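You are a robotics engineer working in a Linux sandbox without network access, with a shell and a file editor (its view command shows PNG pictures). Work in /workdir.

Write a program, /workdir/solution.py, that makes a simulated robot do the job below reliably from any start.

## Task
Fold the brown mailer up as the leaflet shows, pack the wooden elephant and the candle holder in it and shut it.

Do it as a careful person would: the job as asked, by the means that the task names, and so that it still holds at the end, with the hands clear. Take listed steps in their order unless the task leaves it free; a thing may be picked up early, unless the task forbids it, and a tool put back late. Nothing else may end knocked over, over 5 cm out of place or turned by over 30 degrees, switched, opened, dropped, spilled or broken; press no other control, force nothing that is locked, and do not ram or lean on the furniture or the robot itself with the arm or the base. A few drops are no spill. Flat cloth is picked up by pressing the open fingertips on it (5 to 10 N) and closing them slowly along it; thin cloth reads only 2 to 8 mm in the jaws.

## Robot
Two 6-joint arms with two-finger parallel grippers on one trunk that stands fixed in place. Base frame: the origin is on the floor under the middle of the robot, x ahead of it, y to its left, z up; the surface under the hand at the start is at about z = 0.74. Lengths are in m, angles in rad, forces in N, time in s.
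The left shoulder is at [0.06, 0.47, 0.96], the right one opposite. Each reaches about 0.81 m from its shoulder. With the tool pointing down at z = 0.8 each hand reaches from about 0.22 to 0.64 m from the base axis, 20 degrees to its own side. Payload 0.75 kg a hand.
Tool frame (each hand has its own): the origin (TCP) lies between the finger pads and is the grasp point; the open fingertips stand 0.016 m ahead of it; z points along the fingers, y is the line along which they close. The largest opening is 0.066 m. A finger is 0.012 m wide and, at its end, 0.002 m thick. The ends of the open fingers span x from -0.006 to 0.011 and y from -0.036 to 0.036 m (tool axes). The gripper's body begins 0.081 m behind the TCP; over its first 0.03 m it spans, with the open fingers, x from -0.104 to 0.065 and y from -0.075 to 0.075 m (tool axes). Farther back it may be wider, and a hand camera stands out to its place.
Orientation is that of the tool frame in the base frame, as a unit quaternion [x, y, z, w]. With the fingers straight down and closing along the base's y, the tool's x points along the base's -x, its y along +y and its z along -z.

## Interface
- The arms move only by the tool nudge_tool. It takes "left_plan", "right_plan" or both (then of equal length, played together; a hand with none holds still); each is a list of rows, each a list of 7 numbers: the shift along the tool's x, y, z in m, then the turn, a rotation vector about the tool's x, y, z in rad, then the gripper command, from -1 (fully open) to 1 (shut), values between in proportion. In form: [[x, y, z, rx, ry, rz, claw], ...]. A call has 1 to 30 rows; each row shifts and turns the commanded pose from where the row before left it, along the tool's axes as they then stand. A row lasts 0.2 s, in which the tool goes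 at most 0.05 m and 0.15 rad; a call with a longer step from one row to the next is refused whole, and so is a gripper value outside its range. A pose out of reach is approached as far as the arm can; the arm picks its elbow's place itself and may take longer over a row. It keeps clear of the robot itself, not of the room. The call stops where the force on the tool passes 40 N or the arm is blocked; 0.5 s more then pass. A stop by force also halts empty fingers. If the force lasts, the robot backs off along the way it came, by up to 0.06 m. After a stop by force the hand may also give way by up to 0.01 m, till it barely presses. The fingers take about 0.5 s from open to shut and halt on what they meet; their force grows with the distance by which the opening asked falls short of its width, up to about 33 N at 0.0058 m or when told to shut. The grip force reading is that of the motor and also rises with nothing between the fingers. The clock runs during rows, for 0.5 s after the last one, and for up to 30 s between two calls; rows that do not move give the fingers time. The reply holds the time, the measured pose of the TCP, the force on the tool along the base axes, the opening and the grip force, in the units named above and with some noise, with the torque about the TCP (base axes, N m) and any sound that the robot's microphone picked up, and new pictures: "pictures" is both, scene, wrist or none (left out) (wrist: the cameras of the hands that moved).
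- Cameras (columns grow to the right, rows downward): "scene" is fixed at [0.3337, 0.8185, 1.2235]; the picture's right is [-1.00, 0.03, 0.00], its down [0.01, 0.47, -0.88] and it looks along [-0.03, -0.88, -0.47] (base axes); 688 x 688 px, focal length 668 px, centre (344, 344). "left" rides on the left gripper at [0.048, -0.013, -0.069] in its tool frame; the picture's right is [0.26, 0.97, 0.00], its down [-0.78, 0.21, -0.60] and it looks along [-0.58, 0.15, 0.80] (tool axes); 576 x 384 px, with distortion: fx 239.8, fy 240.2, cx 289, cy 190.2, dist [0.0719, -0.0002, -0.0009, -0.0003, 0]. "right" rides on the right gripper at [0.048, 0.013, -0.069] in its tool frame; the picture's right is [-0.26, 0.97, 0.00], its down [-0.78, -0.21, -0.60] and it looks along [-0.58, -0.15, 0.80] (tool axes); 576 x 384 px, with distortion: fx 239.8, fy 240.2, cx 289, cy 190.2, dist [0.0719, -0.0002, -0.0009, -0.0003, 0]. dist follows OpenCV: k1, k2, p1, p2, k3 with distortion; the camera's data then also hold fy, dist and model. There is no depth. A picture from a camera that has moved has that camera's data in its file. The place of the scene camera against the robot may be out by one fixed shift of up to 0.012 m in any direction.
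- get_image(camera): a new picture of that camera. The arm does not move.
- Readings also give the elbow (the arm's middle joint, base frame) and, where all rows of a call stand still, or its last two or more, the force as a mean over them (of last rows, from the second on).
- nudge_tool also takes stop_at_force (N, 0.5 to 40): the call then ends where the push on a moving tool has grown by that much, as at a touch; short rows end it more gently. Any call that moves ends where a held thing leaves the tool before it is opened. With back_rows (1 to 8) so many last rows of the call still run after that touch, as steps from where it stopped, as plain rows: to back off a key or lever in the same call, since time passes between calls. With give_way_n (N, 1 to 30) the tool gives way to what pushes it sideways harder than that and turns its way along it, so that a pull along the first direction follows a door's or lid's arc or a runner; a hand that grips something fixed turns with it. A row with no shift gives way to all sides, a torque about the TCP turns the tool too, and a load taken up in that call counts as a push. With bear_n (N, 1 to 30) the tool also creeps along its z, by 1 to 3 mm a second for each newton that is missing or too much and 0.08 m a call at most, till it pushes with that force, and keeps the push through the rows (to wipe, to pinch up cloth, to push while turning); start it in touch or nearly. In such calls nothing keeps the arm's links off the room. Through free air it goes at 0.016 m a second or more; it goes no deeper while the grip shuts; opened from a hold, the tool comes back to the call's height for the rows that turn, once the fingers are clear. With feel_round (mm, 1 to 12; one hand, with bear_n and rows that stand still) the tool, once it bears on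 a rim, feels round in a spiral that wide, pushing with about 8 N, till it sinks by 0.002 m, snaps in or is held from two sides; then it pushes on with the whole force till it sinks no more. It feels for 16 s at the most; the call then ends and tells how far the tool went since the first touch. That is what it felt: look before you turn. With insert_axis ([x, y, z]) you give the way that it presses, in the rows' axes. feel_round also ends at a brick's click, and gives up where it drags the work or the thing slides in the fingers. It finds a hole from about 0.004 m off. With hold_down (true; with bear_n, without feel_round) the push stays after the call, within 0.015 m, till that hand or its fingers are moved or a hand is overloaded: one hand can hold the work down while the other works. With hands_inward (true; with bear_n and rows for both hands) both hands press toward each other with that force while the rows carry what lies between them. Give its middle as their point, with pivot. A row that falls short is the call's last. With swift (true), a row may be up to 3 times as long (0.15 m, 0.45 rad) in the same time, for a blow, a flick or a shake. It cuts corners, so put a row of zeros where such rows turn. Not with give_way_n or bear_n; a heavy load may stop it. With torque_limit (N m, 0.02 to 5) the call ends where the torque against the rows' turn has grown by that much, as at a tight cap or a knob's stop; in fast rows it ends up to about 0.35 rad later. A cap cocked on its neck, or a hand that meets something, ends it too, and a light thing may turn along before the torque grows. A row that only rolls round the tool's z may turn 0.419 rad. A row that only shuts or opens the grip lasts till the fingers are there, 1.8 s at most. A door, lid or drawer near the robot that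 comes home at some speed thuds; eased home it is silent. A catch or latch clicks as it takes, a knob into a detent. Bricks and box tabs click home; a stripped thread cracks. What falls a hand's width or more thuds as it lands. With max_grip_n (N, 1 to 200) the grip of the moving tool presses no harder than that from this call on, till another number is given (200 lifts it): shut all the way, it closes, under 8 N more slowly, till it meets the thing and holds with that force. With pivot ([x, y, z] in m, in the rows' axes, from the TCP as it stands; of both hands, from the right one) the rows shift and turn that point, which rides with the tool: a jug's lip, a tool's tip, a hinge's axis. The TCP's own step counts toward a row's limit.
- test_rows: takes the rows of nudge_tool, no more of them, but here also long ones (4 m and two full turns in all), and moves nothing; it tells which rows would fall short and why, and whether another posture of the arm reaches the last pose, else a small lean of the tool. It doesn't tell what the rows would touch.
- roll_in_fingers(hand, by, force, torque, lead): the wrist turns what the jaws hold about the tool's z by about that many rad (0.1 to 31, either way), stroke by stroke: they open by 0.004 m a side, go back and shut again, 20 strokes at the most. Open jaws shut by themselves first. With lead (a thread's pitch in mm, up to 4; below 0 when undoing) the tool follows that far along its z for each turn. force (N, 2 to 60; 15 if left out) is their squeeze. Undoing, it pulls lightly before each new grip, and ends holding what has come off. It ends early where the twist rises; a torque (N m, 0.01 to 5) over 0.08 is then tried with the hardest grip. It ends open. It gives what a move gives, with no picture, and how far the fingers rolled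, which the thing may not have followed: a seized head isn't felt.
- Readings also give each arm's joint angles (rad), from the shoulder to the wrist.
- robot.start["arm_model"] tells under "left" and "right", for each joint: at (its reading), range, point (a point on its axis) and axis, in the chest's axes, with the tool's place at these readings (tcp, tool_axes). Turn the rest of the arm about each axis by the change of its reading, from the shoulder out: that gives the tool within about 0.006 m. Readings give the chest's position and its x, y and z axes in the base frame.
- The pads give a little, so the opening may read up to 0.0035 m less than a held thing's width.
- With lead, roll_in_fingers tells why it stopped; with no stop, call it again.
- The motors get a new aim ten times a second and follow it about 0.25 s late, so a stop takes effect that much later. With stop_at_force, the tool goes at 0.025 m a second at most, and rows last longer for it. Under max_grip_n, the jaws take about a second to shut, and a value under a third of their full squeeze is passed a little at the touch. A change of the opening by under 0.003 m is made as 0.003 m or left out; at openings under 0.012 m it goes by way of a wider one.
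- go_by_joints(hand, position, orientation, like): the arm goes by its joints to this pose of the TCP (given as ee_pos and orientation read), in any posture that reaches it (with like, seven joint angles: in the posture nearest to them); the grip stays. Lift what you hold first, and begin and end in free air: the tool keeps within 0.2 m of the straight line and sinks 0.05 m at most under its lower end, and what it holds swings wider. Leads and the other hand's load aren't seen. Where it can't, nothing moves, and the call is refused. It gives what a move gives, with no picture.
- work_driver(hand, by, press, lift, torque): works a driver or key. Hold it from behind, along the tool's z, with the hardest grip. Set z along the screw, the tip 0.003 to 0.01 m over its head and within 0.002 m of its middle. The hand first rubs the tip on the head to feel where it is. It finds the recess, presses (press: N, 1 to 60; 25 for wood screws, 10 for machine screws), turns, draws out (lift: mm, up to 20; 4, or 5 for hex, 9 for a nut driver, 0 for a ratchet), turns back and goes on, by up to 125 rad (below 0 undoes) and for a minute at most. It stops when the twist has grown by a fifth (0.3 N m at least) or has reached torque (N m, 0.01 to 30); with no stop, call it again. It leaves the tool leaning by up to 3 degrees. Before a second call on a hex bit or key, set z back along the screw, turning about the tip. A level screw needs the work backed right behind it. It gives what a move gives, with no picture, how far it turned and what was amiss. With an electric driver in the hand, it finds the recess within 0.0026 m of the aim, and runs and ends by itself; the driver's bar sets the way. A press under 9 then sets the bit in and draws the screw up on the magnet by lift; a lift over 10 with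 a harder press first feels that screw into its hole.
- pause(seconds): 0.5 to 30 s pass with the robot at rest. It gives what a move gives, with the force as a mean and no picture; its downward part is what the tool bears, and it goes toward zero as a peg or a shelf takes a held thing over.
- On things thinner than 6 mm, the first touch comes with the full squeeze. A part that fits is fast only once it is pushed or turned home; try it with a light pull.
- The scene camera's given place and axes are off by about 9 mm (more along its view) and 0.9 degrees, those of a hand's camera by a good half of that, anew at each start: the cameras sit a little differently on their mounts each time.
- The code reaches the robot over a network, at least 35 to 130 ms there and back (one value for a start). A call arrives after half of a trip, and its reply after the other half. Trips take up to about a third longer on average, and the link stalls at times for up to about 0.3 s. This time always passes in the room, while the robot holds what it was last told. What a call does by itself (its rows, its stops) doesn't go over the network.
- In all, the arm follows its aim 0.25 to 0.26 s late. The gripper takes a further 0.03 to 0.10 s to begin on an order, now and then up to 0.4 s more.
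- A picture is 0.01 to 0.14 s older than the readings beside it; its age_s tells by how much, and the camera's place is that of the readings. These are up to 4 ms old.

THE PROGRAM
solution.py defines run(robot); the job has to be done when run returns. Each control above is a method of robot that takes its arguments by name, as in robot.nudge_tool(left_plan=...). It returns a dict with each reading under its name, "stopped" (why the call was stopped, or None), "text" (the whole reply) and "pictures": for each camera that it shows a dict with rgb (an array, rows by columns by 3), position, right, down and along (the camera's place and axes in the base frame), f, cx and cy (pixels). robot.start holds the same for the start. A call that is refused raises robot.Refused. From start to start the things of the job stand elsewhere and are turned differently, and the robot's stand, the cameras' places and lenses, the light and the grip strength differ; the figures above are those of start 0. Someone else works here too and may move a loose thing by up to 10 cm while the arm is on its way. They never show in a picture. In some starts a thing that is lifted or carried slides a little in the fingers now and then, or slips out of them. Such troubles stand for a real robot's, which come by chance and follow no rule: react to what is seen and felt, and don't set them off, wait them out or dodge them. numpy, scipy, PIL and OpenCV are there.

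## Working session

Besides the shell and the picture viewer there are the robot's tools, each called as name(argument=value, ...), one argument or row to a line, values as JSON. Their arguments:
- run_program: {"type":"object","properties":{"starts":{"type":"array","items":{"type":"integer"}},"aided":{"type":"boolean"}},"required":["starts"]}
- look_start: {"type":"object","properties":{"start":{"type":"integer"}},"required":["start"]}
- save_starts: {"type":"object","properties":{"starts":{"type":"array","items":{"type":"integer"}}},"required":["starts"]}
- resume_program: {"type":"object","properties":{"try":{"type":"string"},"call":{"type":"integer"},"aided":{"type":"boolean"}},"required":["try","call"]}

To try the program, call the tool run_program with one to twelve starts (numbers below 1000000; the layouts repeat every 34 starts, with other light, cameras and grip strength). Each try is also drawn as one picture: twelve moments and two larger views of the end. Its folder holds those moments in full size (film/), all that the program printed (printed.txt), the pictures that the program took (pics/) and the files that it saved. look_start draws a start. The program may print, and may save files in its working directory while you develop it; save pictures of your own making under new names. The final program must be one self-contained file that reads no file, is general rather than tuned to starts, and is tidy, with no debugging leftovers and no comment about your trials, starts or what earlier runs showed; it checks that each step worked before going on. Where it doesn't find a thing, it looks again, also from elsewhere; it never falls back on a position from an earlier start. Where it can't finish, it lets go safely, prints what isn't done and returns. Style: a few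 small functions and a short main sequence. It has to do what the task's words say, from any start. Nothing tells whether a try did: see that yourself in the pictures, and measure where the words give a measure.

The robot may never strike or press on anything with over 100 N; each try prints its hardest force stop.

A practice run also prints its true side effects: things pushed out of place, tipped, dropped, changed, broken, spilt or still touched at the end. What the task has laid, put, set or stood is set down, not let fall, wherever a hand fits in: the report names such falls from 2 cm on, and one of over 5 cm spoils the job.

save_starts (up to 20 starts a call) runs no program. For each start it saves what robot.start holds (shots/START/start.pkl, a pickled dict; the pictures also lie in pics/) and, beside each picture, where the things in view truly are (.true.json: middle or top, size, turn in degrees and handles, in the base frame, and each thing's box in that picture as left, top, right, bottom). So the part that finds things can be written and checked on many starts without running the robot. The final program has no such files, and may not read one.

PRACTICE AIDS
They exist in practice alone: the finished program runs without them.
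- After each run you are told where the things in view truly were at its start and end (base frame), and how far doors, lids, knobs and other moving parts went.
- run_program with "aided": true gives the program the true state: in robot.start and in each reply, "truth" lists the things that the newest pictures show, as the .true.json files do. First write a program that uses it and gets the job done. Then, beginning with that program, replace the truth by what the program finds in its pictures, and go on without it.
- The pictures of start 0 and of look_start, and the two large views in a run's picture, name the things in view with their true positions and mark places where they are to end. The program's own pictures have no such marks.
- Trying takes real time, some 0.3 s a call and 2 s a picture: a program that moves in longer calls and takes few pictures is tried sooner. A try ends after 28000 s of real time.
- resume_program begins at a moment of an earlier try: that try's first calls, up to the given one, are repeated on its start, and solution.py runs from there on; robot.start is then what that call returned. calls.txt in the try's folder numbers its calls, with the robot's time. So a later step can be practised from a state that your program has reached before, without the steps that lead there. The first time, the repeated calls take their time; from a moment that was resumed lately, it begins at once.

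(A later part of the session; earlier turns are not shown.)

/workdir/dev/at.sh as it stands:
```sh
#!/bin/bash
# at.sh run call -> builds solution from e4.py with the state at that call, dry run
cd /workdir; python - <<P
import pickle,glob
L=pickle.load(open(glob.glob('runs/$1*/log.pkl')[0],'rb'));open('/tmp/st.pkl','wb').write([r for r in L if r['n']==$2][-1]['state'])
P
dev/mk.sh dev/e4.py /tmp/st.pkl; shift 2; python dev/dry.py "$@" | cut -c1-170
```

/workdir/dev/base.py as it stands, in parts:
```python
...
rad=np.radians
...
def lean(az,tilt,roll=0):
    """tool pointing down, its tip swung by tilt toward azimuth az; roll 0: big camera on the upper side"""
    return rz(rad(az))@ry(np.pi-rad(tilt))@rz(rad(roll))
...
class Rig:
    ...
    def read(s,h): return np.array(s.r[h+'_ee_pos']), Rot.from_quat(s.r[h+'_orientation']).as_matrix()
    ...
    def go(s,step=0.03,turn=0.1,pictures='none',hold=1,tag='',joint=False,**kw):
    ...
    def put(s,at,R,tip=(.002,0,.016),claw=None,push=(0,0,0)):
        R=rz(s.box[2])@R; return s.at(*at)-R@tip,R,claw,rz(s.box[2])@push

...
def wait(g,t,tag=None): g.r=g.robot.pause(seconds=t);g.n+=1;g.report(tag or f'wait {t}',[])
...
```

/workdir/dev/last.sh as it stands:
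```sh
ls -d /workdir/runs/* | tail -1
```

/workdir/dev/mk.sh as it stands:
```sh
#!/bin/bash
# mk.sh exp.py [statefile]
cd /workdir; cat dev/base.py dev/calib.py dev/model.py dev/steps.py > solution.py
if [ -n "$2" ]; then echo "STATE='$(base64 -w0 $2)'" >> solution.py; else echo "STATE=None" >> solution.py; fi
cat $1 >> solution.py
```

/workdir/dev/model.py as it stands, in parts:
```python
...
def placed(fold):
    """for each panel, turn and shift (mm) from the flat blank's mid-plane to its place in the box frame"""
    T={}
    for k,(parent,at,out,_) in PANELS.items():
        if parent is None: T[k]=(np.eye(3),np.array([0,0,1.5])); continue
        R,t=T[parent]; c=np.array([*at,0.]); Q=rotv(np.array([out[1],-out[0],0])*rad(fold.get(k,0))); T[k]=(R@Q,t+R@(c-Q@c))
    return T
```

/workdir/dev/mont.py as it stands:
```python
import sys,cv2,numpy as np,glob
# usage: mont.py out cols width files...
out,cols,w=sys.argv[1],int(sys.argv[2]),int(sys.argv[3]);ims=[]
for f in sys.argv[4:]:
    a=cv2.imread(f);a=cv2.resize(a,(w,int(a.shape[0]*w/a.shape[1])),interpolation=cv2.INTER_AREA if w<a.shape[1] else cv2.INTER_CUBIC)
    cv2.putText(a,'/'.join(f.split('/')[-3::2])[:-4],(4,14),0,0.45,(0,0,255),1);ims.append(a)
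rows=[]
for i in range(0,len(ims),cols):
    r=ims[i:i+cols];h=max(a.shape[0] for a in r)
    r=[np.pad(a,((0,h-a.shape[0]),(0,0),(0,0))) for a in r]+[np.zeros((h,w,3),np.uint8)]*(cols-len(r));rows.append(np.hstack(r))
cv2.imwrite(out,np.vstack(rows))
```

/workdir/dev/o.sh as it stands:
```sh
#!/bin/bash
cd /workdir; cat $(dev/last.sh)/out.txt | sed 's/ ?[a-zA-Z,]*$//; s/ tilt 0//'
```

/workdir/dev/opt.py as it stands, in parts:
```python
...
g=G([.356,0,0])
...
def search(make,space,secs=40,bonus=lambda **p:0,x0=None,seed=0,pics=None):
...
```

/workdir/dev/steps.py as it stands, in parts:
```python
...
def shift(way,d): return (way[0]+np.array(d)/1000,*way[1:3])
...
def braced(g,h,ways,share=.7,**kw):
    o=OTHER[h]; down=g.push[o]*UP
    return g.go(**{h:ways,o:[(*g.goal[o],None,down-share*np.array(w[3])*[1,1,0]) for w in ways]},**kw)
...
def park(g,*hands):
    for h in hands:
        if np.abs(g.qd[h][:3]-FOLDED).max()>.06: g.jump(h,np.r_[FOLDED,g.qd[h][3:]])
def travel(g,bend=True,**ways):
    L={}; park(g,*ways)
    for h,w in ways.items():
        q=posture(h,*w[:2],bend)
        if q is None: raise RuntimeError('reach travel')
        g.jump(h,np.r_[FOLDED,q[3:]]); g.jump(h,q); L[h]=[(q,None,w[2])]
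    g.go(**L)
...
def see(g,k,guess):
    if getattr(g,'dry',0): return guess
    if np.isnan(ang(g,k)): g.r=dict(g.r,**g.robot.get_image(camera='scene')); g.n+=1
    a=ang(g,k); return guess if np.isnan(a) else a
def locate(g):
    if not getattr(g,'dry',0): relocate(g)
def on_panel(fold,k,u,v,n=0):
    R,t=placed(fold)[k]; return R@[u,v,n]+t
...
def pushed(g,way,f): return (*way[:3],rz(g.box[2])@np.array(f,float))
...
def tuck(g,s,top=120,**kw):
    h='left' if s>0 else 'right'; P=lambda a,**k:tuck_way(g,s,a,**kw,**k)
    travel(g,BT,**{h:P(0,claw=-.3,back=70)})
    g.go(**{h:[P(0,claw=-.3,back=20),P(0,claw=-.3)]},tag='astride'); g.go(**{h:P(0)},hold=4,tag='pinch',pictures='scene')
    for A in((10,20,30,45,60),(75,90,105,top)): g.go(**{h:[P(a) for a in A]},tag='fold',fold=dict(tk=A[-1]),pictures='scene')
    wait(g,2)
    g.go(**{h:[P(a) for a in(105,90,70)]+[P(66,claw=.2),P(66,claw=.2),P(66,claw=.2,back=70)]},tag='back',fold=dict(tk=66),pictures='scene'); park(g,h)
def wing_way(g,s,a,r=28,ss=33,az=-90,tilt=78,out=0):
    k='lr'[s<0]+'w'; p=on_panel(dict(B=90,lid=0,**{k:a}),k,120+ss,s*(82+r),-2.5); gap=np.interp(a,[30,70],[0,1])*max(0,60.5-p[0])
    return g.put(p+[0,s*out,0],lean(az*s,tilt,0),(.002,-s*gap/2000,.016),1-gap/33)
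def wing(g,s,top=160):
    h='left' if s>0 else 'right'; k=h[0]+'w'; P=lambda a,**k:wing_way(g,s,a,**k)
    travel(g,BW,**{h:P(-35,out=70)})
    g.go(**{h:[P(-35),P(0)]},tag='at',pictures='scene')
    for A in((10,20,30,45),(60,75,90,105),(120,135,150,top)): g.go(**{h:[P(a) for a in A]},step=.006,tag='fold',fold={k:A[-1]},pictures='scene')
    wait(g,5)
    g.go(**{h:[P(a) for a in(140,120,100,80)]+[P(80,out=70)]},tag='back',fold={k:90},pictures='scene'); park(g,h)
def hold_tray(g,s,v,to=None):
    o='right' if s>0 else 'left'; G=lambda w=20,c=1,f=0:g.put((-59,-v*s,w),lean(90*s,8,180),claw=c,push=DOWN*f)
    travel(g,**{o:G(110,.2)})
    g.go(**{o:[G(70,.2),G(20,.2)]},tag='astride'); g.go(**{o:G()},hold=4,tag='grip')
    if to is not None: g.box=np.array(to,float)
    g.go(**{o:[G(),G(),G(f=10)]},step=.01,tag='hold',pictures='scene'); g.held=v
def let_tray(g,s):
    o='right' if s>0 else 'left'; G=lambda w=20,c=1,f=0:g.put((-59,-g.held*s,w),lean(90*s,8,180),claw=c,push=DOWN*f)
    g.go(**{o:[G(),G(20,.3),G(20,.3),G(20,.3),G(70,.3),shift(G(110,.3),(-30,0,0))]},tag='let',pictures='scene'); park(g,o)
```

```bash
cd /workdir; cat dev/model.py dev/check.py dev/dry.py dev/calib.py
```

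```text
def mirrored(half): return half+[(u,-v) for u,v in half[::-1]]
PANELS={'base':(None,None,None,mirrored([(-59,93.3),(59,93.3)])),
 'F':('base',(-59,0),(-1,0),mirrored([(-111,0),(-113,7),(-120,11),(-120,90),(-59,90)])),
 'B':('base',(59,0),(1,0),mirrored([(59,90),(120,90)])),
 'lid':('B',(120,0),(1,0),mirrored([(120,82),(234.6,82)])),
 'tk':('lid',(234.6,0),(1,0),mirrored([(234.6,77),(266,77),(281.5,72.5),(288,62),(290,52)]))}
for k,s in(('l',1),('r',-1)):
    flip=lambda P,a=1:[(a*u,s*v) for u,v in P][::a*s]
    ear=[(62,90),(62,144),(101,144),(116,120),(118.5,90)]
    PANELS.update({k+'fe':('F',(0,90*s),(0,s),flip(ear,-1)),k+'be':('B',(0,90*s),(0,s),flip(ear)),
      k+'o':('base',(0,93.3*s),(0,s),flip([(-60,93.3),(-60,154.3),(60,154.3),(60,93.3)])),
      k+'t':(k+'o',(0,154.3*s),(0,s),flip([(-58,154.3),(-58,161.1),(58,161.1),(58,154.3)])),
      k+'i':(k+'t',(0,161.1*s),(0,s),flip([(-57,161.1),(-53,220.5),(53,220.5),(57,161.1)])),
      k+'w':('lid',(0,82*s),(0,s),flip([(122.5,82),(122.5,86),(128.5,100),(141,114),(156,126),(170,133),(210,133),(228,82)]))})
def placed(fold):
    """for each panel, turn and shift (mm) from the flat blank's mid-plane to its place in the box frame"""
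    T={}
    for k,(parent,at,out,_) in PANELS.items():
        if parent is None: T[k]=(np.eye(3),np.array([0,0,1.5])); continue
        R,t=T[parent]; c=np.array([*at,0.]); Q=rotv(np.array([out[1],-out[0],0])*rad(fold.get(k,0))); T[k]=(R@Q,t+R@(c-Q@c))
    return T
from scipy.spatial import cKDTree
def boxpts(x0,x1,y0,y1,z0,z1,d=7):
    a=[np.linspace(l,h,max(2,int((h-l)/d)+1)) for l,h in((x0,x1),(y0,y1),(z0,z1))];P=np.stack(np.meshgrid(*a,indexing='ij'),-1).reshape(-1,3)
    return P[(np.isclose(P,[x0,y0,z0])|np.isclose(P,[x1,y1,z1])).any(1)]
def fingerpts():
    S=np.array([(16,-4,9,0,2),(-34,-21,15,4,22),(-54,-28,29,6,27),(-81,-22,30,8,27)]);P=[]
    for z in np.r_[np.arange(16,-30,-3),np.arange(-30,-82,-5)]:
        x0,x1,y0,y1=[np.interp(-z,-S[:,0],S[:,i]) for i in(1,2,3,4)];P.append(boxpts(x0,x1,y0,y1,z,z,4))
    P=np.unique(np.vstack(P),axis=0);return P
FING=fingerpts()
PARTS={'rail':boxpts(-22,30,-77,77,-108,-81),'bigcam':boxpts(-115,-62,-22,22,-150,-100),'neck':boxpts(-62,-30,-10,10,-140,-115),'wrist':boxpts(-40,20,-30,30,-200,-108)}
def handpts(h,q,claw,f=None):
    p,R,pts,ax=fk(h,q,True);o=33*(1-claw)/2;s=-SIDE[h]
    L=dict(PARTS,cam=boxpts(40,68,13*s-14,13*s+14,-95,-66));F=np.vstack([FING+[0,o,0],(FING+[0,o,0])*[1,-1,1]])
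    L['tip']=F[F[:,2]>4];L['finger']=F[F[:,2]<=4]
    W={k:p*1000+v@R.T for k,v in L.items()}
    e,w=pts[2]*1000,pts[4]*1000;d=unit(w-e);a=unit(np.cross(d,UP));b=np.cross(d,a)
    W['arm']=np.array([e+(w-e)*t+30*(a*np.cos(c)+b*np.sin(c)) for t in np.linspace(0,1.05,25) for c in np.arange(0,6.2,.6)])
    return W
def paneldist(P,poly):
    poly=np.array(poly,float);a=poly;b=np.roll(poly,-1,0);d=b-a;r=P[:,None,:2]-a
    t=np.clip((r*d).sum(2)/((d*d).sum(1)+1e-9),0,1);e=np.linalg.norm(r-t[...,None]*d,axis=2).min(1)
    cr=((a[:,1]>P[:,1:2])!=(b[:,1]>P[:,1:2]))&(P[:,0:1]<a[:,0]+d[:,0]*(P[:,1:2]-a[:,1])/(d[:,1]+1e-9));e[cr.sum(1)%2==1]=0
    return np.hypot(e,np.maximum(abs(P[:,2])-1.5,0))
def draw(W,T,box,tag):
    ims=[]
    for M in(np.array([[0,-1,0],[-1,0,0]]),np.array([[0,-1,0],[0,0,-1]]),np.array([[1,0,0],[0,0,-1]])):
        im=np.full((330,400,3),255,np.uint8);o=np.array([200,165 if M[1,0] else 300]);px=lambda P:(P@M.T*.75+o).astype(np.int32)
        for h,c in(('left',(0,0,200)),('right',(200,0,0))):
            P=px((np.vstack(list(W[h].values()))-[box[0]*1000,box[1]*1000,740])@rz(box[2]));P=P[(P>=0).all(1)&(P<[400,330]).all(1)];im[P[:,1],P[:,0]]=c
        for k,(R,t) in T.items(): cv2.polylines(im,[px(np.c_[PANELS[k][3],np.zeros(len(PANELS[k][3]))]@R.T+t)],True,(0,110,0),1)
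        x=175-box[0]*1000;cv2.polylines(im,[px(np.array([(x-200,300,90),(x,300,90),(x,-300,90),(x,-300,50),(x-200,-300,50)]))],False,(90,90,90))
        ims.append(im)
    im=np.hstack(ims);cv2.putText(im,tag,(3,14),0,.5,(0,0,0));return im
prev={};shots=[];want=sys.argv[1:];last={}
for n,(tag,paths,box,fold) in enumerate(f.frames):
    m=max(map(len,paths.values()));worst={}
    key=tag.split()[0] if tag else ''
    for i in sorted(set([*range(0,m,2),m-1])):
        fo=fold[min(len(fold)-1,int(round((i+1)/m*len(fold)-1)))] if isinstance(fold,list) else {k:prev.get(k,0)+(fold[k]-prev.get(k,0))*(i+1)/m for k in fold}
        T=placed(fo);W={h:handpts(h,*paths[h][min(i,len(paths[h])-1)]) for h in HANDS}
        def note(k,d,lim):
            if d<lim and d<worst.get(k,(99,))[0]: worst[k]=(d,i)
        for h in HANDS:
            q=paths[h][min(i,len(paths[h])-1)][0];note(f'{h[0]}.limit',np.degrees(margin(q)),6);note(f'{h[0]}.elbow',np.degrees(q[2]-BEND),22)
            w=paths[h][min(i,len(paths[h])-1)]
            if len(w)>2 and np.any(w[2]):
                for part,P in handpts(h,q+jac(h,q)[:3].T@w[2]/GAIN,w[1]).items(): note(f'{h[0]}.{part}/cmdplat',np.hypot(np.maximum(P[:,0]-175,0),np.maximum(P[:,2]-830,0)).min(),10)
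            for part,P in W[h].items():
                if part!='tip': note(f'{h[0]}.{part}/table',P[:,2].min()-740,2 if part=='finger' else 10)
                note(f'{h[0]}.{part}/platform',np.hypot(np.maximum(P[:,0]-175,0),np.maximum(P[:,2]-830,0)).min(),10)
                note(f'{h[0]}.{part}/leaflet',(560+np.maximum(P[:,2]-740,0)*.4-P[:,0])[P[:,2]<960].min(initial=99),0)
                if part=='tip': continue
                B=(P-[box[0]*1000,box[1]*1000,740])@rz(box[2])
                if np.abs(B).max(1).min()>300: continue
                for k,(R,t) in T.items():
                    L=(B-t)@R;L=L[abs(L[:,2])<12]
                    if len(L): note(f'{h[0]}.{part}/{k}',paneldist(L,PANELS[k][3]).min(),1.5 if part=='finger' else 8)
        note('hands',cKDTree(np.vstack(list(W['left'].values()))).query(np.vstack(list(W['right'].values())),distance_upper_bound=30)[0].min(),20)
    prev=fo
    old,last=last,worst;worst={k:v for k,v in worst.items() if k not in old or v[0]<old[k][0]-1}
    if worst: print(n,tag,f'({m})',' '.join(f'{k}={d:.0f}@{i}' for k,(d,i) in worst.items()))
    if 'q' in want: print('   ',n,tag,*[paths[h][-1][0].round(1) for h in HANDS])
    if str(n) in want or tag in want: shots.append(draw(W,T,box,f'{n} {tag}'))
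if shots: cv2.imwrite('/workdir/pics/a.png',np.vstack(shots))
import sys,os,pickle,numpy as np
os.makedirs('/tmp/dry',exist_ok=True);src=open('/workdir/solution.py').read();os.chdir('/tmp/dry')
M={};exec(compile(src,'solution.py','exec'),M);globals().update(M)
class Fake:
    Refused=KeyboardInterrupt
    def __init__(s): s.start=pickle.load(open('/workdir/shots/5/start.pkl','rb'));s.g=None;s.frames=[]
    def reply(s):
        g=s.g;r=dict(stopped=None,text='',time=0,pictures={})
        for h in HANDS:
            q=g.qd[h]-g.off[h] if h in g.qd else reach(h,*g.goal[h],g.qc[h])-g.off[h];p,R=fk(h,q)
            r.update({h+'_ee_pos':p,h+'_orientation':Rot.from_matrix(R).as_quat(),h+'_joint angles':np.insert(q,2,0),h+'_wrist_force':[0,0,0],h+'_grip_width':.033*(1-g.claw[h])})
        return r
    def nudge_tool(s,**kw): return s.reply()
    pause=get_image=nudge_tool
    def go_by_joints(s,hand,like,**kw):
        s.g.qd[hand]=np.delete(like,2)+s.g.off[hand];return s.reply()
f=Fake();g=Rig(f);f.g=g
if STATE: g.restore(STATE);g.r=f.reply()
g.dry=True
rep=g.report
def report(tag,hands):
    f.frames.append((tag,{h:list(g.path[h]) if h in g.path and h in hands else [(g.q(h)+g.off[h],g.claw[h])] for h in HANDS},g.box.copy(),dict(getattr(g,'fold',{}))));rep(tag,hands)
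g.report=report
try: main(g)
except RuntimeError as e: print('FAIL',e)
pickle.dump(f.frames,open('/tmp/dry/frames.pkl','wb'));print('calls',g.n)
if os.path.exists('/workdir/dev/check.py'): exec(open('/workdir/dev/check.py').read())
HALF=np.array([(-120,11),(-120,90),(-118.5,92),(-116,120),(-101,144),(-62,144),(-60,146),(-60,154.3),(-57,161),(-53,220.5),(53,220.5),(57,161),(60,154.3),(60,146),(62,144),(101,144),(116,120),(118.5,92),(122.5,86),(128.5,100),(141,114),(156,126),(170,133),(210,133),(228,82),(234.6,82),(236,77),(266,77),(281.5,72.5),(288,62),(290,52),(290,0)])/1000
def samples(half=HALF,gap=0.005):
    P=[];N=[]
    for s in(1,-1):
        h=half*[1,s]
        for i,(a,b) in enumerate(zip(h[:-1],h[1:])):
            L=np.linalg.norm(b-a)
            if L<0.012: continue
            d=(b-a)/L
            for t in np.arange(0.003,L-0.002,gap): P.append(a+d*t);N.append(np.array([-d[1],d[0]])*s)
    return np.c_[P,np.zeros(len(P))],np.c_[N,np.zeros(len(P))]
def project(cam,C,Rc,X):
    x=(X-C)@Rc; z=np.maximum(x[:,2],1e-3); a,b=x[:,0]/z,x[:,1]/z
    if 'dist' in cam:
        k1,k2,p1,p2,k3=cam['dist']; r=np.minimum(a*a+b*b,9); g=1+k1*r+k2*r*r+k3*r**3
        a,b=a*g+2*p1*a*b+p2*(r+2*a*a),b*g+p1*(r+2*b*b)+2*p2*a*b
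    return np.c_[cam['cx']-.5+cam['f']*a,cam['cy']-.5+cam.get('fy',cam['f'])*b]
def campose(cam): return np.array(cam['position']),Rot.from_matrix(np.column_stack([cam['right'],cam['down'],cam['along']])).as_matrix()
def fit_flat(cam,box,C0,R0,wide=1.):
    rgb=cam['rgb'].astype('f'); L=np.log(rgb[...,2]+rgb[...,1]*.3+10); dark=cv2.morphologyEx((rgb.max(2)<0.42*np.percentile(rgb.max(2),70)).astype('u1'),cv2.MORPH_OPEN,np.ones((7,7)))
    bad=cv2.dilate(dark,np.ones((9,9)))
    P,N=samples(); P=P@rz(box[2]).T+[box[0],box[1],0.743]; N=N@rz(box[2]).T
    P[:,2]-=0.003*(((C0-P)*N).sum(1)>0)
    pose=lambda x:(C0+x[:3],rotv(x[3:])@R0)
    G=cv2.GaussianBlur(L,(0,0),3);gx=cv2.Sobel(G,-1,1,0)/8*(1-bad);gy=cv2.Sobel(G,-1,0,1)/8*(1-bad)
    def score(x):
        C,R=pose(x);a=project(cam,C,R,P);n=project(cam,C,R,P+N*.001)-a;n/=np.linalg.norm(n,axis=1)[:,None]+1e-9
        v=map_coordinates(gx,a.T[::-1],order=0)*n[:,0]+map_coordinates(gy,a.T[::-1],order=0)*n[:,1];return np.clip(v,-.03,.03).sum()
    rng=np.random.default_rng(0);x=np.zeros(6);best=score(x)
    for sc in[1]*int(1200*wide)+[.4]*400+[.15]*200:
        y=x*(sc<1)+rng.normal(size=6)*sc*wide*np.array([.005,.005,.005,.035,.035,.025]);v=score(y)
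        if v>best:x,best=y,v
    for W,sig in((10,1.5),(6,1.2),(4,1),(3,.8),(2.5,.8)):
        G=cv2.GaussianBlur(L,(0,0),sig)
        C,R=pose(x);a=project(cam,C,R,P);t=project(cam,C,R,P+np.cross(UP,N)*.001)-a;n=np.c_[t[:,1],-t[:,0]];n/=np.linalg.norm(n,axis=1)[:,None]+1e-9
        n*=np.sign(((project(cam,C,R,P+N*.001)-a)*n).sum(1))[:,None]
        ts=np.arange(-W-1,W+1.01,.25);S=a[:,None]+ts[None,:,None]*n[:,None];co=[S[...,1],S[...,0]]
        v=map_coordinates(G,co,order=1,mode='nearest');d=v[:,8:]-v[:,:-8];k=d.argmax(1)
        ok=(map_coordinates(bad,co,order=0,cval=1).max(1)==0)&(d.max(1)>.06)&(k>0)&(k<d.shape[1]-1)&(((P-C)@R)[:,2]>.03)
        e=a+ts[k+4][:,None]*n
        f=lambda x:np.r_[((project(cam,*pose(x),P[ok])-e[ok])*n[ok]).sum(1),x[:3]/.03,x[3:]/.2]
        r=least_squares(f,x,loss='cauchy',f_scale=max(.4,W/6),x_scale=[.001]*3+[.005]*3);x=r.x
    cov=np.linalg.inv(r.jac.T@r.jac+np.eye(6))+np.diag([.0006]*3+[.002]*3)**2
    return pose(x),ok.sum(),np.median(np.abs(r.fun[:-6])),np.linalg.cholesky(np.linalg.inv(cov)).T
def camera_pose(h,q,off,mount,eye):
    p,R=fk(h,q+off); return p+R@(eye[0]+mount[:3]),R@rotv(mount[3:])@eye[1]
def solve_cal(g,views,box0):
    def f(x):
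        o=[]
        for h,q,eye,(C,R),W,box in views:
            k=3+12*HANDS.index(h); Cm,Rm=camera_pose(h,q,x[k:k+6],x[k+6:k+12],eye)
            T=rz(x[2]-box[2]); Cw=T@(C-[box[0],box[1],0])+[x[0],x[1],0]
            o.append(W@np.r_[Cm-Cw,logr(Rm@(T@R).T)])
        return np.r_[np.ravel(o),(x[:3]-box0)/[.03,.03,.1],x[3:]/np.tile([.025,.015,.015,.04,.04,.04,.004,.004,.004,.007,.007,.007],2)]
    r=least_squares(f,np.r_[box0,np.zeros(24)],loss='soft_l1',f_scale=2); x=r.x
    g.box=x[:3].copy()
    for i,h in enumerate(HANDS): g.off[h]=x[3+12*i:9+12*i]; g.mount[h]=x[9+12*i:15+12*i]
    return np.sqrt((r.fun[:-27].reshape(-1,6)**2).mean(1))
def calibrate(g):
    m=truth(g.r)['brown mailer']; g.box=np.array([*m['centre'][:2],rad(m['yaw']+90)]); box0=g.box.copy(); c=np.r_[g.box[:2],TABLE]
    g.park={h:(np.array([0.28,0.36*SIDE[h],1.0]),lean(-SIDE[h]*30,0)) for h in HANDS}
    g.go(**g.park,pictures='scene'); views=[]
    for h in HANDS:
        s=SIDE[h]
        for (dx,dy,z,az,tilt,roll) in [(0,.1,.18,0,-20,0),(0,.1,.12,-60,-15,0),(-.03,.16,.10,-90,30,0),(-.0,.14,.12,-90,35,70),(0.05,.12,.12,-90,30,-70),(0.08,.10,.15,-120,0,0),(0.0,.0,.10,-60,10,0)]:
            r=g.go(**{h:(c+[dx,dy*s,z],lean(az*s,tilt,roll*s))},pictures='wrist',hold=2,tag='cal'); cam=r['pictures'][h]
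            p,R=g.read(h); C0,R0=campose(cam); eye=(R.T@(C0-p),R.T@R0)
            P,n,med,W=fit_flat(cam,g.box,*camera_pose(h,g.q(h),g.off[h],g.mount[h],eye))
            if n>60 and med<.5: views.append((h,g.q(h),eye,P,W,g.box.copy()))
        g.go(**{h:g.park[h]})
    say('cal',solve_cal(g,views,box0).round(1),g.box,box0,*[(np.degrees(g.off[h]).round(1),(g.mount[h]*1000).round(1)) for h in HANDS])
    for h in HANDS: g.goal[h]=g.pose(h)
    g.mark('cal')
```

```bash
cd /workdir; cat > dev/e4.py <<'E'
BT=-1;BW=-1
def main(g):
    hold_tray(g,-1,45,(.37,0,0)); wing(g,-1); let_tray(g,-1); hold_tray(g,1,45); wing(g,1); tuck(g,1,115,up=-1)
E
dev/at.sh 062 290
```

```text
calls 334
3 astride (4) l.finger/F=0@3
9 at (4) r.finger/rw=0@2
12 fold (6) r.finger/lid=0@2
16 let (8) l.finger/F=0@2
21 astride (4) r.rail/rw=0@2 r.finger/F=0@3
27 at (4) l.finger/lw=0@2
30 fold (6) l.finger/lid=0@2
38 pinch (1) l.finger/tk=0@0
40 fold (11) l.finger/lw=0@6 r.rail/tk=8@10
```

```bash
cd /workdir; sed -i 's/hold_tray(g,1,45)/hold_tray(g,1,28)/' dev/e4.py; dev/at.sh 062 290
```

```text
calls 334
3 astride (4) l.finger/F=0@3
9 at (4) r.finger/rw=0@2
12 fold (6) r.finger/lid=0@2
16 let (8) l.finger/F=0@2
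21 astride (4) r.finger/F=0@3
27 at (4) l.finger/lw=0@2
30 fold (6) l.finger/lid=0@2
38 pinch (1) l.finger/tk=0@0
40 fold (11) l.finger/lw=0@6 r.rail/tk=8@10
```

resume_program(
  try="062_start5",
  call=290,
  aided=true,
)

```text
start 5: the program ran to its end; ended at 763 s after 44 calls; force stops 0; side effects: gift box front is still touched; picture: runs/063_start5/film.png
truly, at the start (base frame, m): brown mailer middle [0.315, -0.041, 0.741], turned -87.0 degrees; wooden elephant middle [0.385, 0.263, 0.748], turned -159.0 degrees; brown mailer inside top [0.319, -0.04, 0.743], turned -87.0 degrees; candle holder middle [0.342, -0.339, 0.75], turned -90.0 degrees; brown mailer right inner wall middle [0.325, -0.231, 0.741], turned to 0.0 degrees (shut 90.0, open 0.0); brown mailer right wall top middle [0.323, -0.198, 0.741], turned to 0.0 degrees (shut 90.0, open 0.0); brown mailer right back ear middle [0.409, -0.152, 0.741], turned to 0.0 degrees (shut 90.0, open 0.0); brown mailer right outer wall middle [0.321, -0.164, 0.741], turned to -0.0 degrees (shut 90.0, open 0.0); brown mailer right lid wing middle [0.498, -0.136, 0.741], turned to 0.0 degrees (shut 90.0, open 0.0); brown mailer right front ear middle [0.233, -0.161, 0.741], turned to -0.0 degrees (shut 90.0, open 0.0); brown mailer left outer wall middle [0.308, 0.083, 0.741], turned to -0.0 degrees (shut 90.0, open 0.0); brown mailer left wall top middle [0.306, 0.117, 0.741], turned to 0.0 degrees (shut 90.0, open 0.0); brown mailer left front ear middle [0.22, 0.071, 0.741], turned to -0.0 degrees (shut 90.0, open 0.0); brown mailer left inner wall middle [0.304, 0.15, 0.741], turned to 0.0 degrees (shut 90.0, open 0.0); brown mailer back wall middle [0.404, -0.036, 0.741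], turned to -0.0 degrees (shut 90.0, open 0.0); brown mailer left back ear middle [0.397, 0.08, 0.741], turned to 0.0 degrees (shut 90.0, open 0.0)
truly, at the end (base frame, m): brown mailer middle [0.367, 0.005, 0.742], turned -93.0 degrees; wooden elephant middle [0.369, 0.046, 0.752], turned -4.0 degrees; candle holder middle [0.37, -0.028, 0.753], turned 86.0 degrees; brown mailer front wall middle [0.308, 0.008, 0.772], turned to 89.6 degrees (shut 90.0, open 0.0); brown mailer right inner wall middle [0.362, -0.081, 0.772], turned to 86.0 degrees (shut 90.0, open 0.0); brown mailer right outer wall middle [0.362, -0.088, 0.772], turned to 89.6 degrees (shut 90.0, open 0.0); brown mailer right wall top middle [0.362, -0.085, 0.802], turned to 93.3 degrees (shut 90.0, open 0.0); brown mailer back wall middle [0.426, 0.002, 0.772], turned to 89.2 degrees (shut 90.0, open 0.0); brown mailer right lid wing middle [0.393, -0.092, 0.857], turned to 54.5 degrees (shut 90.0, open 0.0); brown mailer left inner wall middle [0.372, 0.091, 0.773], turned to 91.0 degrees (shut 90.0, open 0.0); brown mailer lid middle [0.416, 0.002, 0.859], turned to 11.1 degrees (shut 90.0, open 0.0); brown mailer left wall top middle [0.372, 0.095, 0.803], turned to 88.4 degrees (shut 90.0, open 0.0); brown mailer left lid wing middle [0.399, 0.083, 0.856], turned to 95.8 degrees (shut 90.0, open 0.0); brown mailer tuck flap middle [0.384, 0.004, 0.93], turned to 45.8 degrees (shut 90.0, open 0.0); mailer leaflet middle [0.736, -0.026, 0.873], turned -72.0 degrees
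truly, parts that move: brown mailer right inner wall turns from 90 (shut) to 0 (open) degrees: 0 at the start, 0 to 107.8 on the way, 86 at the end; brown mailer right wall top turns from 90 (shut) to 0 (open) degrees: 0 at the start, 0 to 99.3 on the way, 93.3 at the end; brown mailer right back ear turns from 90 (shut) to 0 (open) degrees: 0 at the start, 0 to 89.9 on the way, 89.5 at the end; brown mailer right outer wall turns from 90 (shut) to 0 (open) degrees: -0 at the start, -0 to 90.3 on the way, 89.6 at the end; brown mailer right lid wing turns from 90 (shut) to 0 (open) degrees: 0 at the start, 0 to 95.9 on the way, 54.5 at the end; brown mailer right front ear turns from 90 (shut) to 0 (open) degrees: -0 at the start, -0 to 92.5 on the way, 89.5 at the end; brown mailer left outer wall turns from 90 (shut) to 0 (open) degrees: -0 at the start, -0 to 89.6 on the way, 89.5 at the end; brown mailer left wall top turns from 90 (shut) to 0 (open) degrees: 0 at the start, 0 to 88.4 on the way, 88.4 at the end
```

```bash
cd /workdir; dev/o.sh; ls $(dev/last.sh)/pics
```

```text
#294 astride |l e[-2 -1 -1] r0 F[ 2 -1  3] w27  || 
#295 grip |l e[-2 -1 -1] r0 F[ 2 -2  7] w2  || [0.395, 0.005, 0.741] -1
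#296 hold |l e[-1  2 -1] r0 F[  8 -10  -1] w2  || [0.359, 0.007, 0.741] 0
#300 at |r e[ 1 -1  2] r0 F[ 8  3 -7] w0  || [0.358, 0.008, 0.741] 0
#301 fold |r e[ 5 -4  1] r1 F[ 8 -2 -6] w8  || [0.359, 0.009, 0.742] 1 B=91 lid=3 rw=17
#302 fold |r e[ 8 -8  0] r1 F[ -3 -10   5] w30  || [0.359, 0.01, 0.743] 1 tilt 2 F=91 lid=5 rw=45
#303 fold |r e[ 3 -4 -2] r1 F[-7 -9  5] w14  || [0.364, 0.017, 0.742] 6 lid=2 rw=96
#304 wait 5  || 
#305 back |r e[ 0 -1  0] r0 F[ 7  3 -8] w27  || [0.357, 0.01, 0.742] 0 rw=56
#307 let |l e[ 1 -1  2] r0 F[ 5 -8 -3] w23  || [0.357, 0.009, 0.741] 0
#312 astride |r e[-1 -1  0] r0 F[2 2 3] w27  || 
#313 grip |r e[-1 -1 -1] r0 F[0 0 7] w2  || [0.361, 0.01, 0.741] 1
#314 hold |r e[-1 -1 -1] r0 F[ 1  2 14] w2  || [0.361, 0.01, 0.742] 1
#318 at |l e[2 1 2] r0 F[ 9 -3 -8] w0  || lw=9
#319 fold |l e[7 5 2] r1 F[10  1 -6] w8  || [0.361, 0.01, 0.743] 0 tilt 1 lid=4 lw=23
#320 fold |l e[ 3  3 -2] r1 F[-6  7  4] w28  || [0.362, 0.008, 0.742] 0 tilt 1 lw=119
#321 fold |l e[ 1  1 -2] r1 F[-6  6  4] w13  || [0.362, 0.008, 0.742] -1 lid=0 lw=163
#322 wait 5  || 
#323 back |l e[1 0 0] r0 F[ 8 -3 -8] w30  || [0.362, 0.008, 0.742] 0 lw=96
#328 astride |l e[-2  0 -1] r0 F[-9  7  2] w43  || 
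#329 pinch |l e[ 0 -1 -1] r0 F[-10   6   0] w2  || 
#330 fold |l e[-1 -1  0] r1 F[ 1 -3  3] w2  || [0.362, 0.008, 0.742] -1 lid=2 tk=56
#331 fold |l e[-23 -13  -9] r4 F[-18   3  10] w4  || [0.373, -0.004, 0.742] -9 B=84 rt=93 ri=86 lid=30 rw=54 tk=81
#332 wait 2  || [0.374, -0.004, 0.742] -10
#333 back |l e[ 2  0 -1] r0 F[ 5 -6 -6] w26  || [0.367, 0.005, 0.742] -3 B=89 lid=11 tk=46
357_scene.json
357_scene.png
361_scene.json
361_scene.png
362_scene.json
362_scene.png
363_scene.json
363_scene.png
364_scene.json
364_scene.png
366_scene.json
366_scene.png
368_scene.json
368_scene.png
375_scene.json
375_scene.png
379_scene.json
379_scene.png
380_scene.json
380_scene.png
381_scene.json
381_scene.png
382_scene.json
382_scene.png
384_scene.json
384_scene.png
390_scene.json
390_scene.png
391_scene.json
391_scene.png
392_scene.json
392_scene.png
394_scene.json
394_scene.png
```

```bash
cd /workdir; d=$(dev/last.sh)/pics; python dev/mont.py pics/a.png 4 450 $d/{361,362,363,364,380,381,382,384,390,391,392,394}_scene.png
```

```text
(no output)
```

View /workdir/pics/a.png

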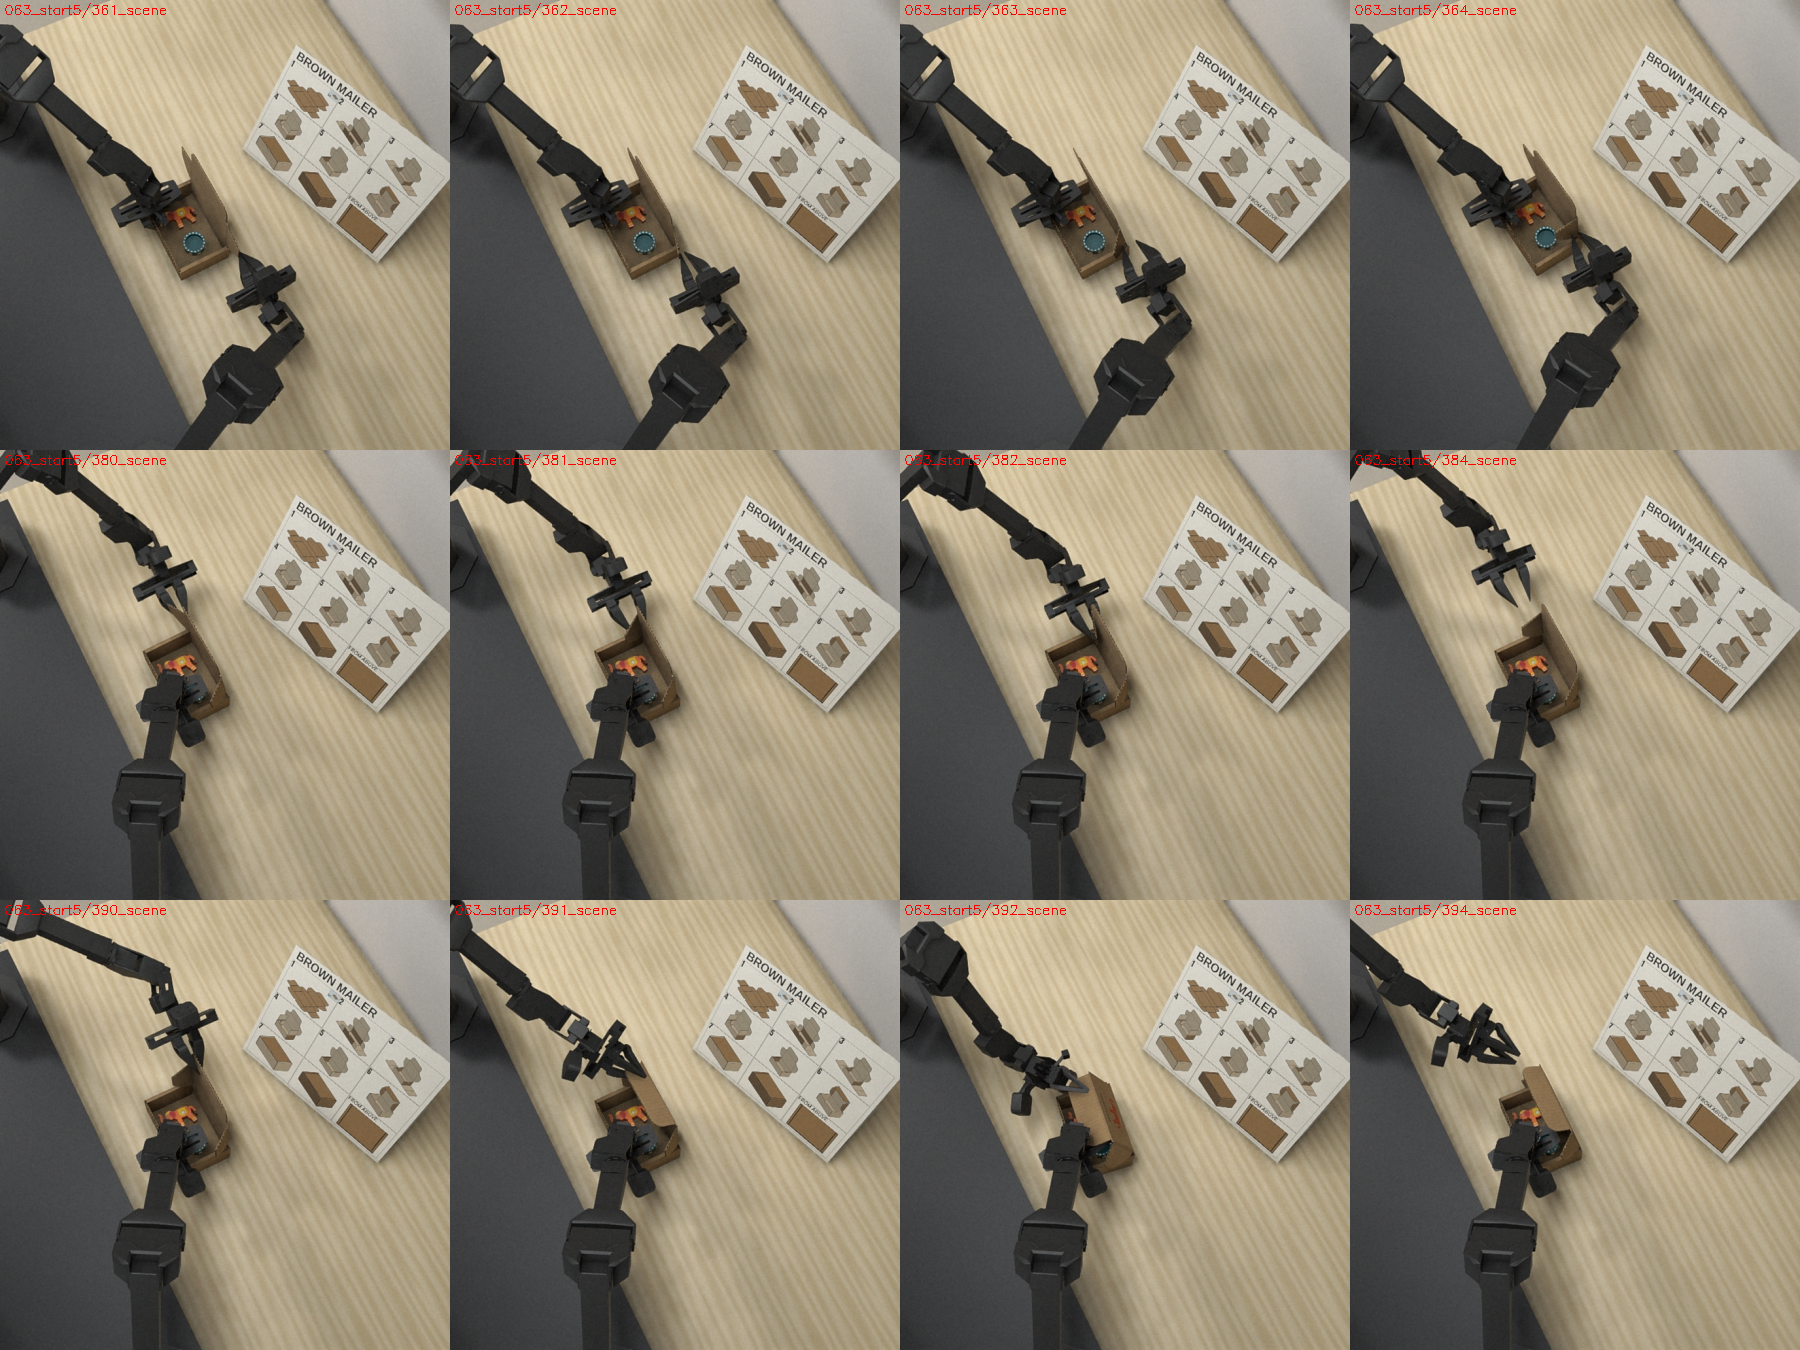

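```bash
cd /workdir; cat >> dev/steps.py <<'E'
def wing(g,s,top=160):
    h='left' if s>0 else 'right'; k=h[0]+'w'
    P=lambda a,f=0,**k:pushed(g,wing_way(g,s,a,**k),f*np.array([-np.cos(rad(a)),-s*np.sin(rad(a)),0]))
    travel(g,-1,**{h:P(-35,out=70)})
    g.go(**{h:[P(-35),P(0)]},tag='at',pictures='scene')
    for A in((10,20,30,45),(60,75,90,105),(120,135,150,top)): braced(g,h,[P(a,np.interp(a,[0,20,80,110],[2,5,4,0])) for a in A],step=.006,tag='fold',fold={k:A[-1]},pictures='scene')
    wait(g,5)
    g.go(**{h:[P(a) for a in(140,120,100,80)]+[P(80,out=70)]},tag='back',fold={k:90},pictures='scene'); park(g,h)
def shut(g,V=-10,r=30):
    S=lambda d=0,f=0,up=0:pushed(g,g.put((61.5+d,V-up*.7,45+up),lean(*SO),claw=1),(-f,0,0))
    def T(ph,th,n=2,f=0):
        Q,t=placed(dict(B=90,lid=ph,tk=th))['tk']; I=lambda *x:np.interp(ph+th,[70,185],x)
        return pushed(g,g.put(Q@[234.6+r,V,-n]+t,lean(*[I(*x) for x in TO]),claw=1),f*Q[:,2])
    a0=see(g,'tk',66)
    travel(g,-1,right=S(25,0,60)); g.go(right=[S(15),S(1)],tag='stop',pictures='scene')
    travel(g,left=T(0,a0,50)); g.go(left=[T(0,a0,15),T(0,a0)],tag='on',pictures='scene')
    for ph,th in((5,90),(15,100),(30,105),(45,110),(55,114),(62,114),(69,113)):
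        f=np.interp(ph,[0,50],[3,5]); w=T(ph,th,f=f)
        g.go(left=w,right=S(0,max(0,w[3][0])),step=.008,tag='close',fold=dict(lid=ph,tk=th),pictures='scene')
    g.go(left=[T(69,113),shift(T(69,113),(-25,0,15))],right=S(0),tag='off',pictures='scene')
    L=lambda ph,n=2,f=0:pushed(g,g.put(on_panel(dict(B=90,lid=ph),'lid',222,V,-n),lean(TO[0][1],20,TO[2][1]),claw=1),(0,0,-f))
    g.go(left=[shift(T(69,113),(-25,0,65)),L(60,25),L(69,2,2),L(80,2,5),L(90,2,8),L(90,2,12)],step=.008,tag='press',fold=dict(lid=90,tk=90),pictures='scene')
    wait(g,6)
    g.go(left=[L(90),L(90,60)],right=[S(5),S(25,0,60)],tag='done',pictures='scene'); park(g,'left','right'); wait(g,10)
E
cat > dev/e4.py <<'E'
BT=-1;SO=(115,55,90);TO=((-40,-20),(10,50),(-60,-20))
def main(g):
    hold_tray(g,-1,45,(.36,0,0)); locate(g); wing(g,-1); let_tray(g,-1); locate(g); hold_tray(g,1,28); locate(g); tuck(g,1,115,up=-1); locate(g); wing(g,1); let_tray(g,1); locate(g)
    shut(g)
E
dev/at.sh 062 290
```

```text
calls 358
3 astride (4) l.finger/F=0@3
5 hold (7) l.rail/lid=5@0 l.rail/lw=5@0
9 at (4) r.finger/rw=0@2
12 fold (6) r.finger/lid=0@2
16 let (8) l.finger/F=0@2
21 astride (4) r.finger/F=0@3
28 pinch (1) l.finger/tk=0@0
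30 fold (11) r.rail/tk=8@10
37 at (4) l.finger/lw=0@2
40 fold (6) l.finger/lid=0@2
44 let (8) r.finger/F=0@2
47  (15) r.finger/tk=1@12
49 stop (4) r.rail/lid=0@2 r.rail/tk=0@3 r.cam/lid=0@2 r.cam/rw=0@2 r.rail/rw=0@3 r.finger/B=0@3 r.finger/lid=0@3
51  (15) l.elbow=9@14
53 on (3) l.finger/tk=1@2
54 close (3) r.cam/lid=3@2
55 close (4) r.cam/lid=0@2
61 off (2) l.cam/platform=9@1
```

```bash
cd /workdir; cat dev/opt.py | cut -c1-220; for so in "(128,68,0)" "(122,68,-20)"; do sed -i "s/SO=([^)]*)/SO=$so/; s/TO=.*/TO=((-60,-30),(25,45),(-90,-90))/" dev/e4.py; dev/at.sh 062 290 | tail -n +11; done
```

```text
# static clearance search: exec this, then search(frames, {name:(lo,hi)})
NOOUT=1
for _f in('base','model','steps'): exec(open(f'/workdir/dev/{_f}.py').read())
_c=open('/workdir/dev/check.py').read();exec(_c[:_c.index('prev={}')])
class G(Rig):
    def __init__(s,box): s.box=np.array(box,float)
g=G([.356,0,0])
def score(frames,verbose=False,pics=None):
    worst={};q={};ims=[]
    def note(k,d,i):
        if d<worst.get(k,(99,))[0]: worst[k]=(d,i)
    for i,(ways,fold,touch) in enumerate(frames):
        W={};T=placed(fold)
        for h in HANDS:
            if h not in ways: W[h]=handpts(h,np.r_[FOLDED,0,1.4,0],1);continue
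            w=ways[h];a=reach(h,*w[:2],q[h]) if h in q else posture(h,*w[:2],ways.get('bend'+h[0],True))
            if a is None: return -99-i
            if h in q: note(h[0]+'.swing',(1.5-abs(a-q[h])[3])*30,i)
            q[h]=a;W[h]=handpts(h,a,w[2]);note(h[0]+'.limit',np.degrees(margin(a))*1.5,i);note(h[0]+'.elbow',np.degrees(a[2]-BEND)-15,i)
            note(h[0]+'.sing',abs(a[4])*30+8*(abs(a[3])<.3),i)
            for part,P in W[h].items():
                if part not in('tip','finger'): note(f'{h[0]}.{part}/table',P[:,2].min()-740,i)
                if part=='finger': note(f'{h[0]}.{part}/table',(P[:,2].min()-740)*5+8,i)
                note(f'{h[0]}.{part}/platform',np.hypot(np.maximum(P[:,0]-175,0),np.maximum(P[:,2]-830,0)).min(),i)
                note(f'{h[0]}.{part}/leaflet',(575+np.maximum(P[:,2]-740,0)*.4-P[:,0])[P[:,2]<960].min(initial=99),i)
                B=(P-[g.box[0]*1000,g.box[1]*1000,740])@rz(g.box[2])
                for k,(R,t) in T.items():
                    if part in('tip','finger') and (h[0]+'.'+k in touch or abs(R[2,2]-1)<1e-6 and t[2]<2): continue
                    L=(B-t)@R;pp=np.array(PANELS[k][3]);L=L[(abs(L[:,2])<25)&(L[:,:2]>pp.min(0)-25).all(1)&(L[:,:2]<pp.max(0)+25).all(1)]
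                    if len(L): d=paneldist(L,pp);note(f'{h[0]}.{part}/{k}',d.min()*(2 if part in('tip','finger') else 1)-(d<4).sum()**.5,i)
        if all(h in ways for h in HANDS):
            A,B=[np.vstack(list(W[h].values())) for h in HANDS];d=cKDTree(A).query(B,distance_upper_bound=40)[0];note('hands',min(d.min(),40)-5-(d<10).sum()**.5,i)
        if pics and i in pics: ims.append(draw(W,T,g.box,str(i)))
    if ims: cv2.imwrite('/workdir/pics/a.png',np.vstack(ims))
    v=sorted(worst.items(),key=lambda x:x[1][0])
    if verbose: print('  ',' '.join(f'{k}={d:.0f}@{i}' for k,(d,i) in v[:7]),*[x.round(1) for x in q.values()])
    d=np.array([x[1][0] for x in v]);return -3*np.log(np.exp(-d/3).sum())
def search(make,space,secs=40,bonus=lambda **p:0,x0=None,seed=0,pics=None):
    rng=np.random.default_rng(seed);K=list(space);lo,hi=np.array([space[k] for k in K],float).T;t0=time.time();pool=[]
    def f(x): p=dict(zip(K,x));return score(make(**p))+bonus(**p)
    if x0: x=np.array([x0[k] for k in K],float);pool.append((f(x),x))
    while time.time()-t0<secs:
        u=(time.time()-t0)/secs
        if u<.3 and not x0: x=rng.uniform(lo,hi)
        else: x=np.clip(pool[int(rng.integers(0,min(len(pool),max(1,int(8*(1-u))))))][1]+rng.normal(size=len(K))*(hi-lo)*.15*(1.1-u)*(rng.random(len(K))<.5),lo,hi)
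        pool.append((f(x),x));pool.sort(key=lambda a:-a[0])
    p=dict(zip(K,pool[0][1].round()));print(len(pool),round(pool[0][0],1),{k:int(v) for k,v in p.items()});score(make(**p),True,pics);return p
37 at (4) l.finger/lw=0@2
40 fold (6) l.finger/lid=0@2
44 let (8) r.finger/F=0@2
47  (15) r.finger/lid=0@12 r.finger/tk=0@12 r.finger/rw=1@12
37 at (4) l.finger/lw=0@2
40 fold (6) l.finger/lid=0@2
44 let (8) r.finger/F=0@2
47  (15) r.finger/lid=0@12 r.finger/tk=0@12 r.finger/rw=0@12
49 stop (4) r.limit=1@2 r.cam/table=10@3 r.finger/B=0@3 r.finger/lid=0@3
53 on (3) l.finger/tk=0@2
```

```bash
cd /workdir; sed -i 's/travel(g,-1,right=S(25,0,60)); g.go(right=\[S(15),S(1)\]/travel(g,SB,right=shift(S(20),(0,-170,20))); g.go(right=[S(15),S(1)]/; s/right=\[S(5),S(25,0,60)\]/right=[S(5),S(20),shift(S(20),(0,-170,20))]/' dev/steps.py; for so in "(128,66,0);SB=-1" "(128,66,0);SB=1" "(122,66,25);SB=-1"; do sed -i "s/SO=.*;TO/SO=$so;TO/" dev/e4.py; echo $so; dev/at.sh 062 290 | awk '/FAIL/||$1>44'; done
```

```text
(128,66,0);SB=-1
FAIL reach right stop 0 5 [ 0.5071  1.2051  0.8275 -2.0132 -1.5168  1.088 ]
calls 339
(128,66,0);SB=1
FAIL reach right stop 0 5 [ 0.5071  1.2051  0.8275  1.1284  1.5168 -2.0536]
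calls 339
(122,66,25);SB=-1
FAIL reach left close 0 3 [ 1.235   0.4919  1.7961 -1.1005  0.466   3.127 ]
calls 348
49 stop (7) r.limit=5@6 r.rail/rw=8@6 r.finger/B=0@6
53 on (3) l.finger/tk=0@2
54 close (3) r.finger/lid=1@2
```

```bash
cd /workdir; cat > /tmp/s1.py <<'E'
exec(open('/workdir/dev/opt.py').read())
g.box=np.array([.34,0,0])
base=dict(B=90,F=90,lo=90,lt=90,li=90,ro=90,rt=90,ri=90,lfe=90,rfe=90,lbe=90,rbe=90,lw=95,rw=95)
import sys
if sys.argv[1]=='a':
  for V in(-20,-40):
    def make(az,t,roll,bend,w):
        return [({'right':g.put((61.5+d,V-dv,w),lean(az,t,roll),claw=1),'bendr':bend-.1},dict(base,tk=66),['r.B']) for d,dv in((20,120),(20,60),(0,0))]
    search(make,dict(az=(95,150),t=(20,85),roll=(-180,180),bend=(-1,1),w=(35,50)),25)
else:
    def make(a0,a1,t0,t1,r0,r1,bend):
        o=[]
        for ph,th in((0,66),(15,100),(45,110),(69,113)):
            Q,t=placed(dict(B=90,lid=ph,tk=th))['tk']; I=lambda *x:np.interp(ph+th,[70,185],x)
            o.append(({'left':g.put(Q@[234.6+30,-25,-5]+t,lean(I(a0,a1),I(t0,t1),I(r0,r1)),claw=1),'bendl':bend-.1},dict(base,lid=ph,tk=th),[]))
        return o
    search(make,dict(a0=(-140,0),a1=(-80,0),t0=(0,60),t1=(30,70),r0=(-180,180),r1=(-180,180),bend=(-1,1)),50,lambda **p:-abs(p['r0']-p['r1']+p['a1']-p['a0'])*.02)
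E
python /tmp/s1.py a & python /tmp/s1.py b; wait
```

```text
974 -1.8 {'a0': -15, 'a1': -6, 't0': 10, 't1': 57, 'r0': 77, 'r1': 80, 'bend': 0}
   l.rail/platform=0@3 l.tip/tk=1@3 l.limit=3@0 l.elbow=10@0 l.cam/platform=16@3 l.finger/tk=18@3 l.tip/F=18@3 [ 1.5  0.8  1.5  1.9 -1.  -2.4]
644 7.5 {'az': 129, 't': 60, 'roll': -51, 'bend': -1, 'w': 35}
   r.limit=10@2 r.finger/lid=11@2 r.finger/rw=16@2 r.rail/table=16@1 r.finger/ro=18@2 r.finger/rbe=19@2 r.finger/rt=19@2 [ 0.6  1.1  1.  -2.1 -1.4  0.1]
619 8.0 {'az': 135, 't': 56, 'roll': -43, 'bend': -1, 'w': 35}
   r.limit=10@2 r.finger/lid=12@2 r.finger/rbe=16@2 r.finger/ro=16@2 r.finger/rw=17@2 r.finger/rt=17@2 r.finger/ri=18@2 [ 0.6  1.1  1.  -2.2 -1.4  0.3]
```

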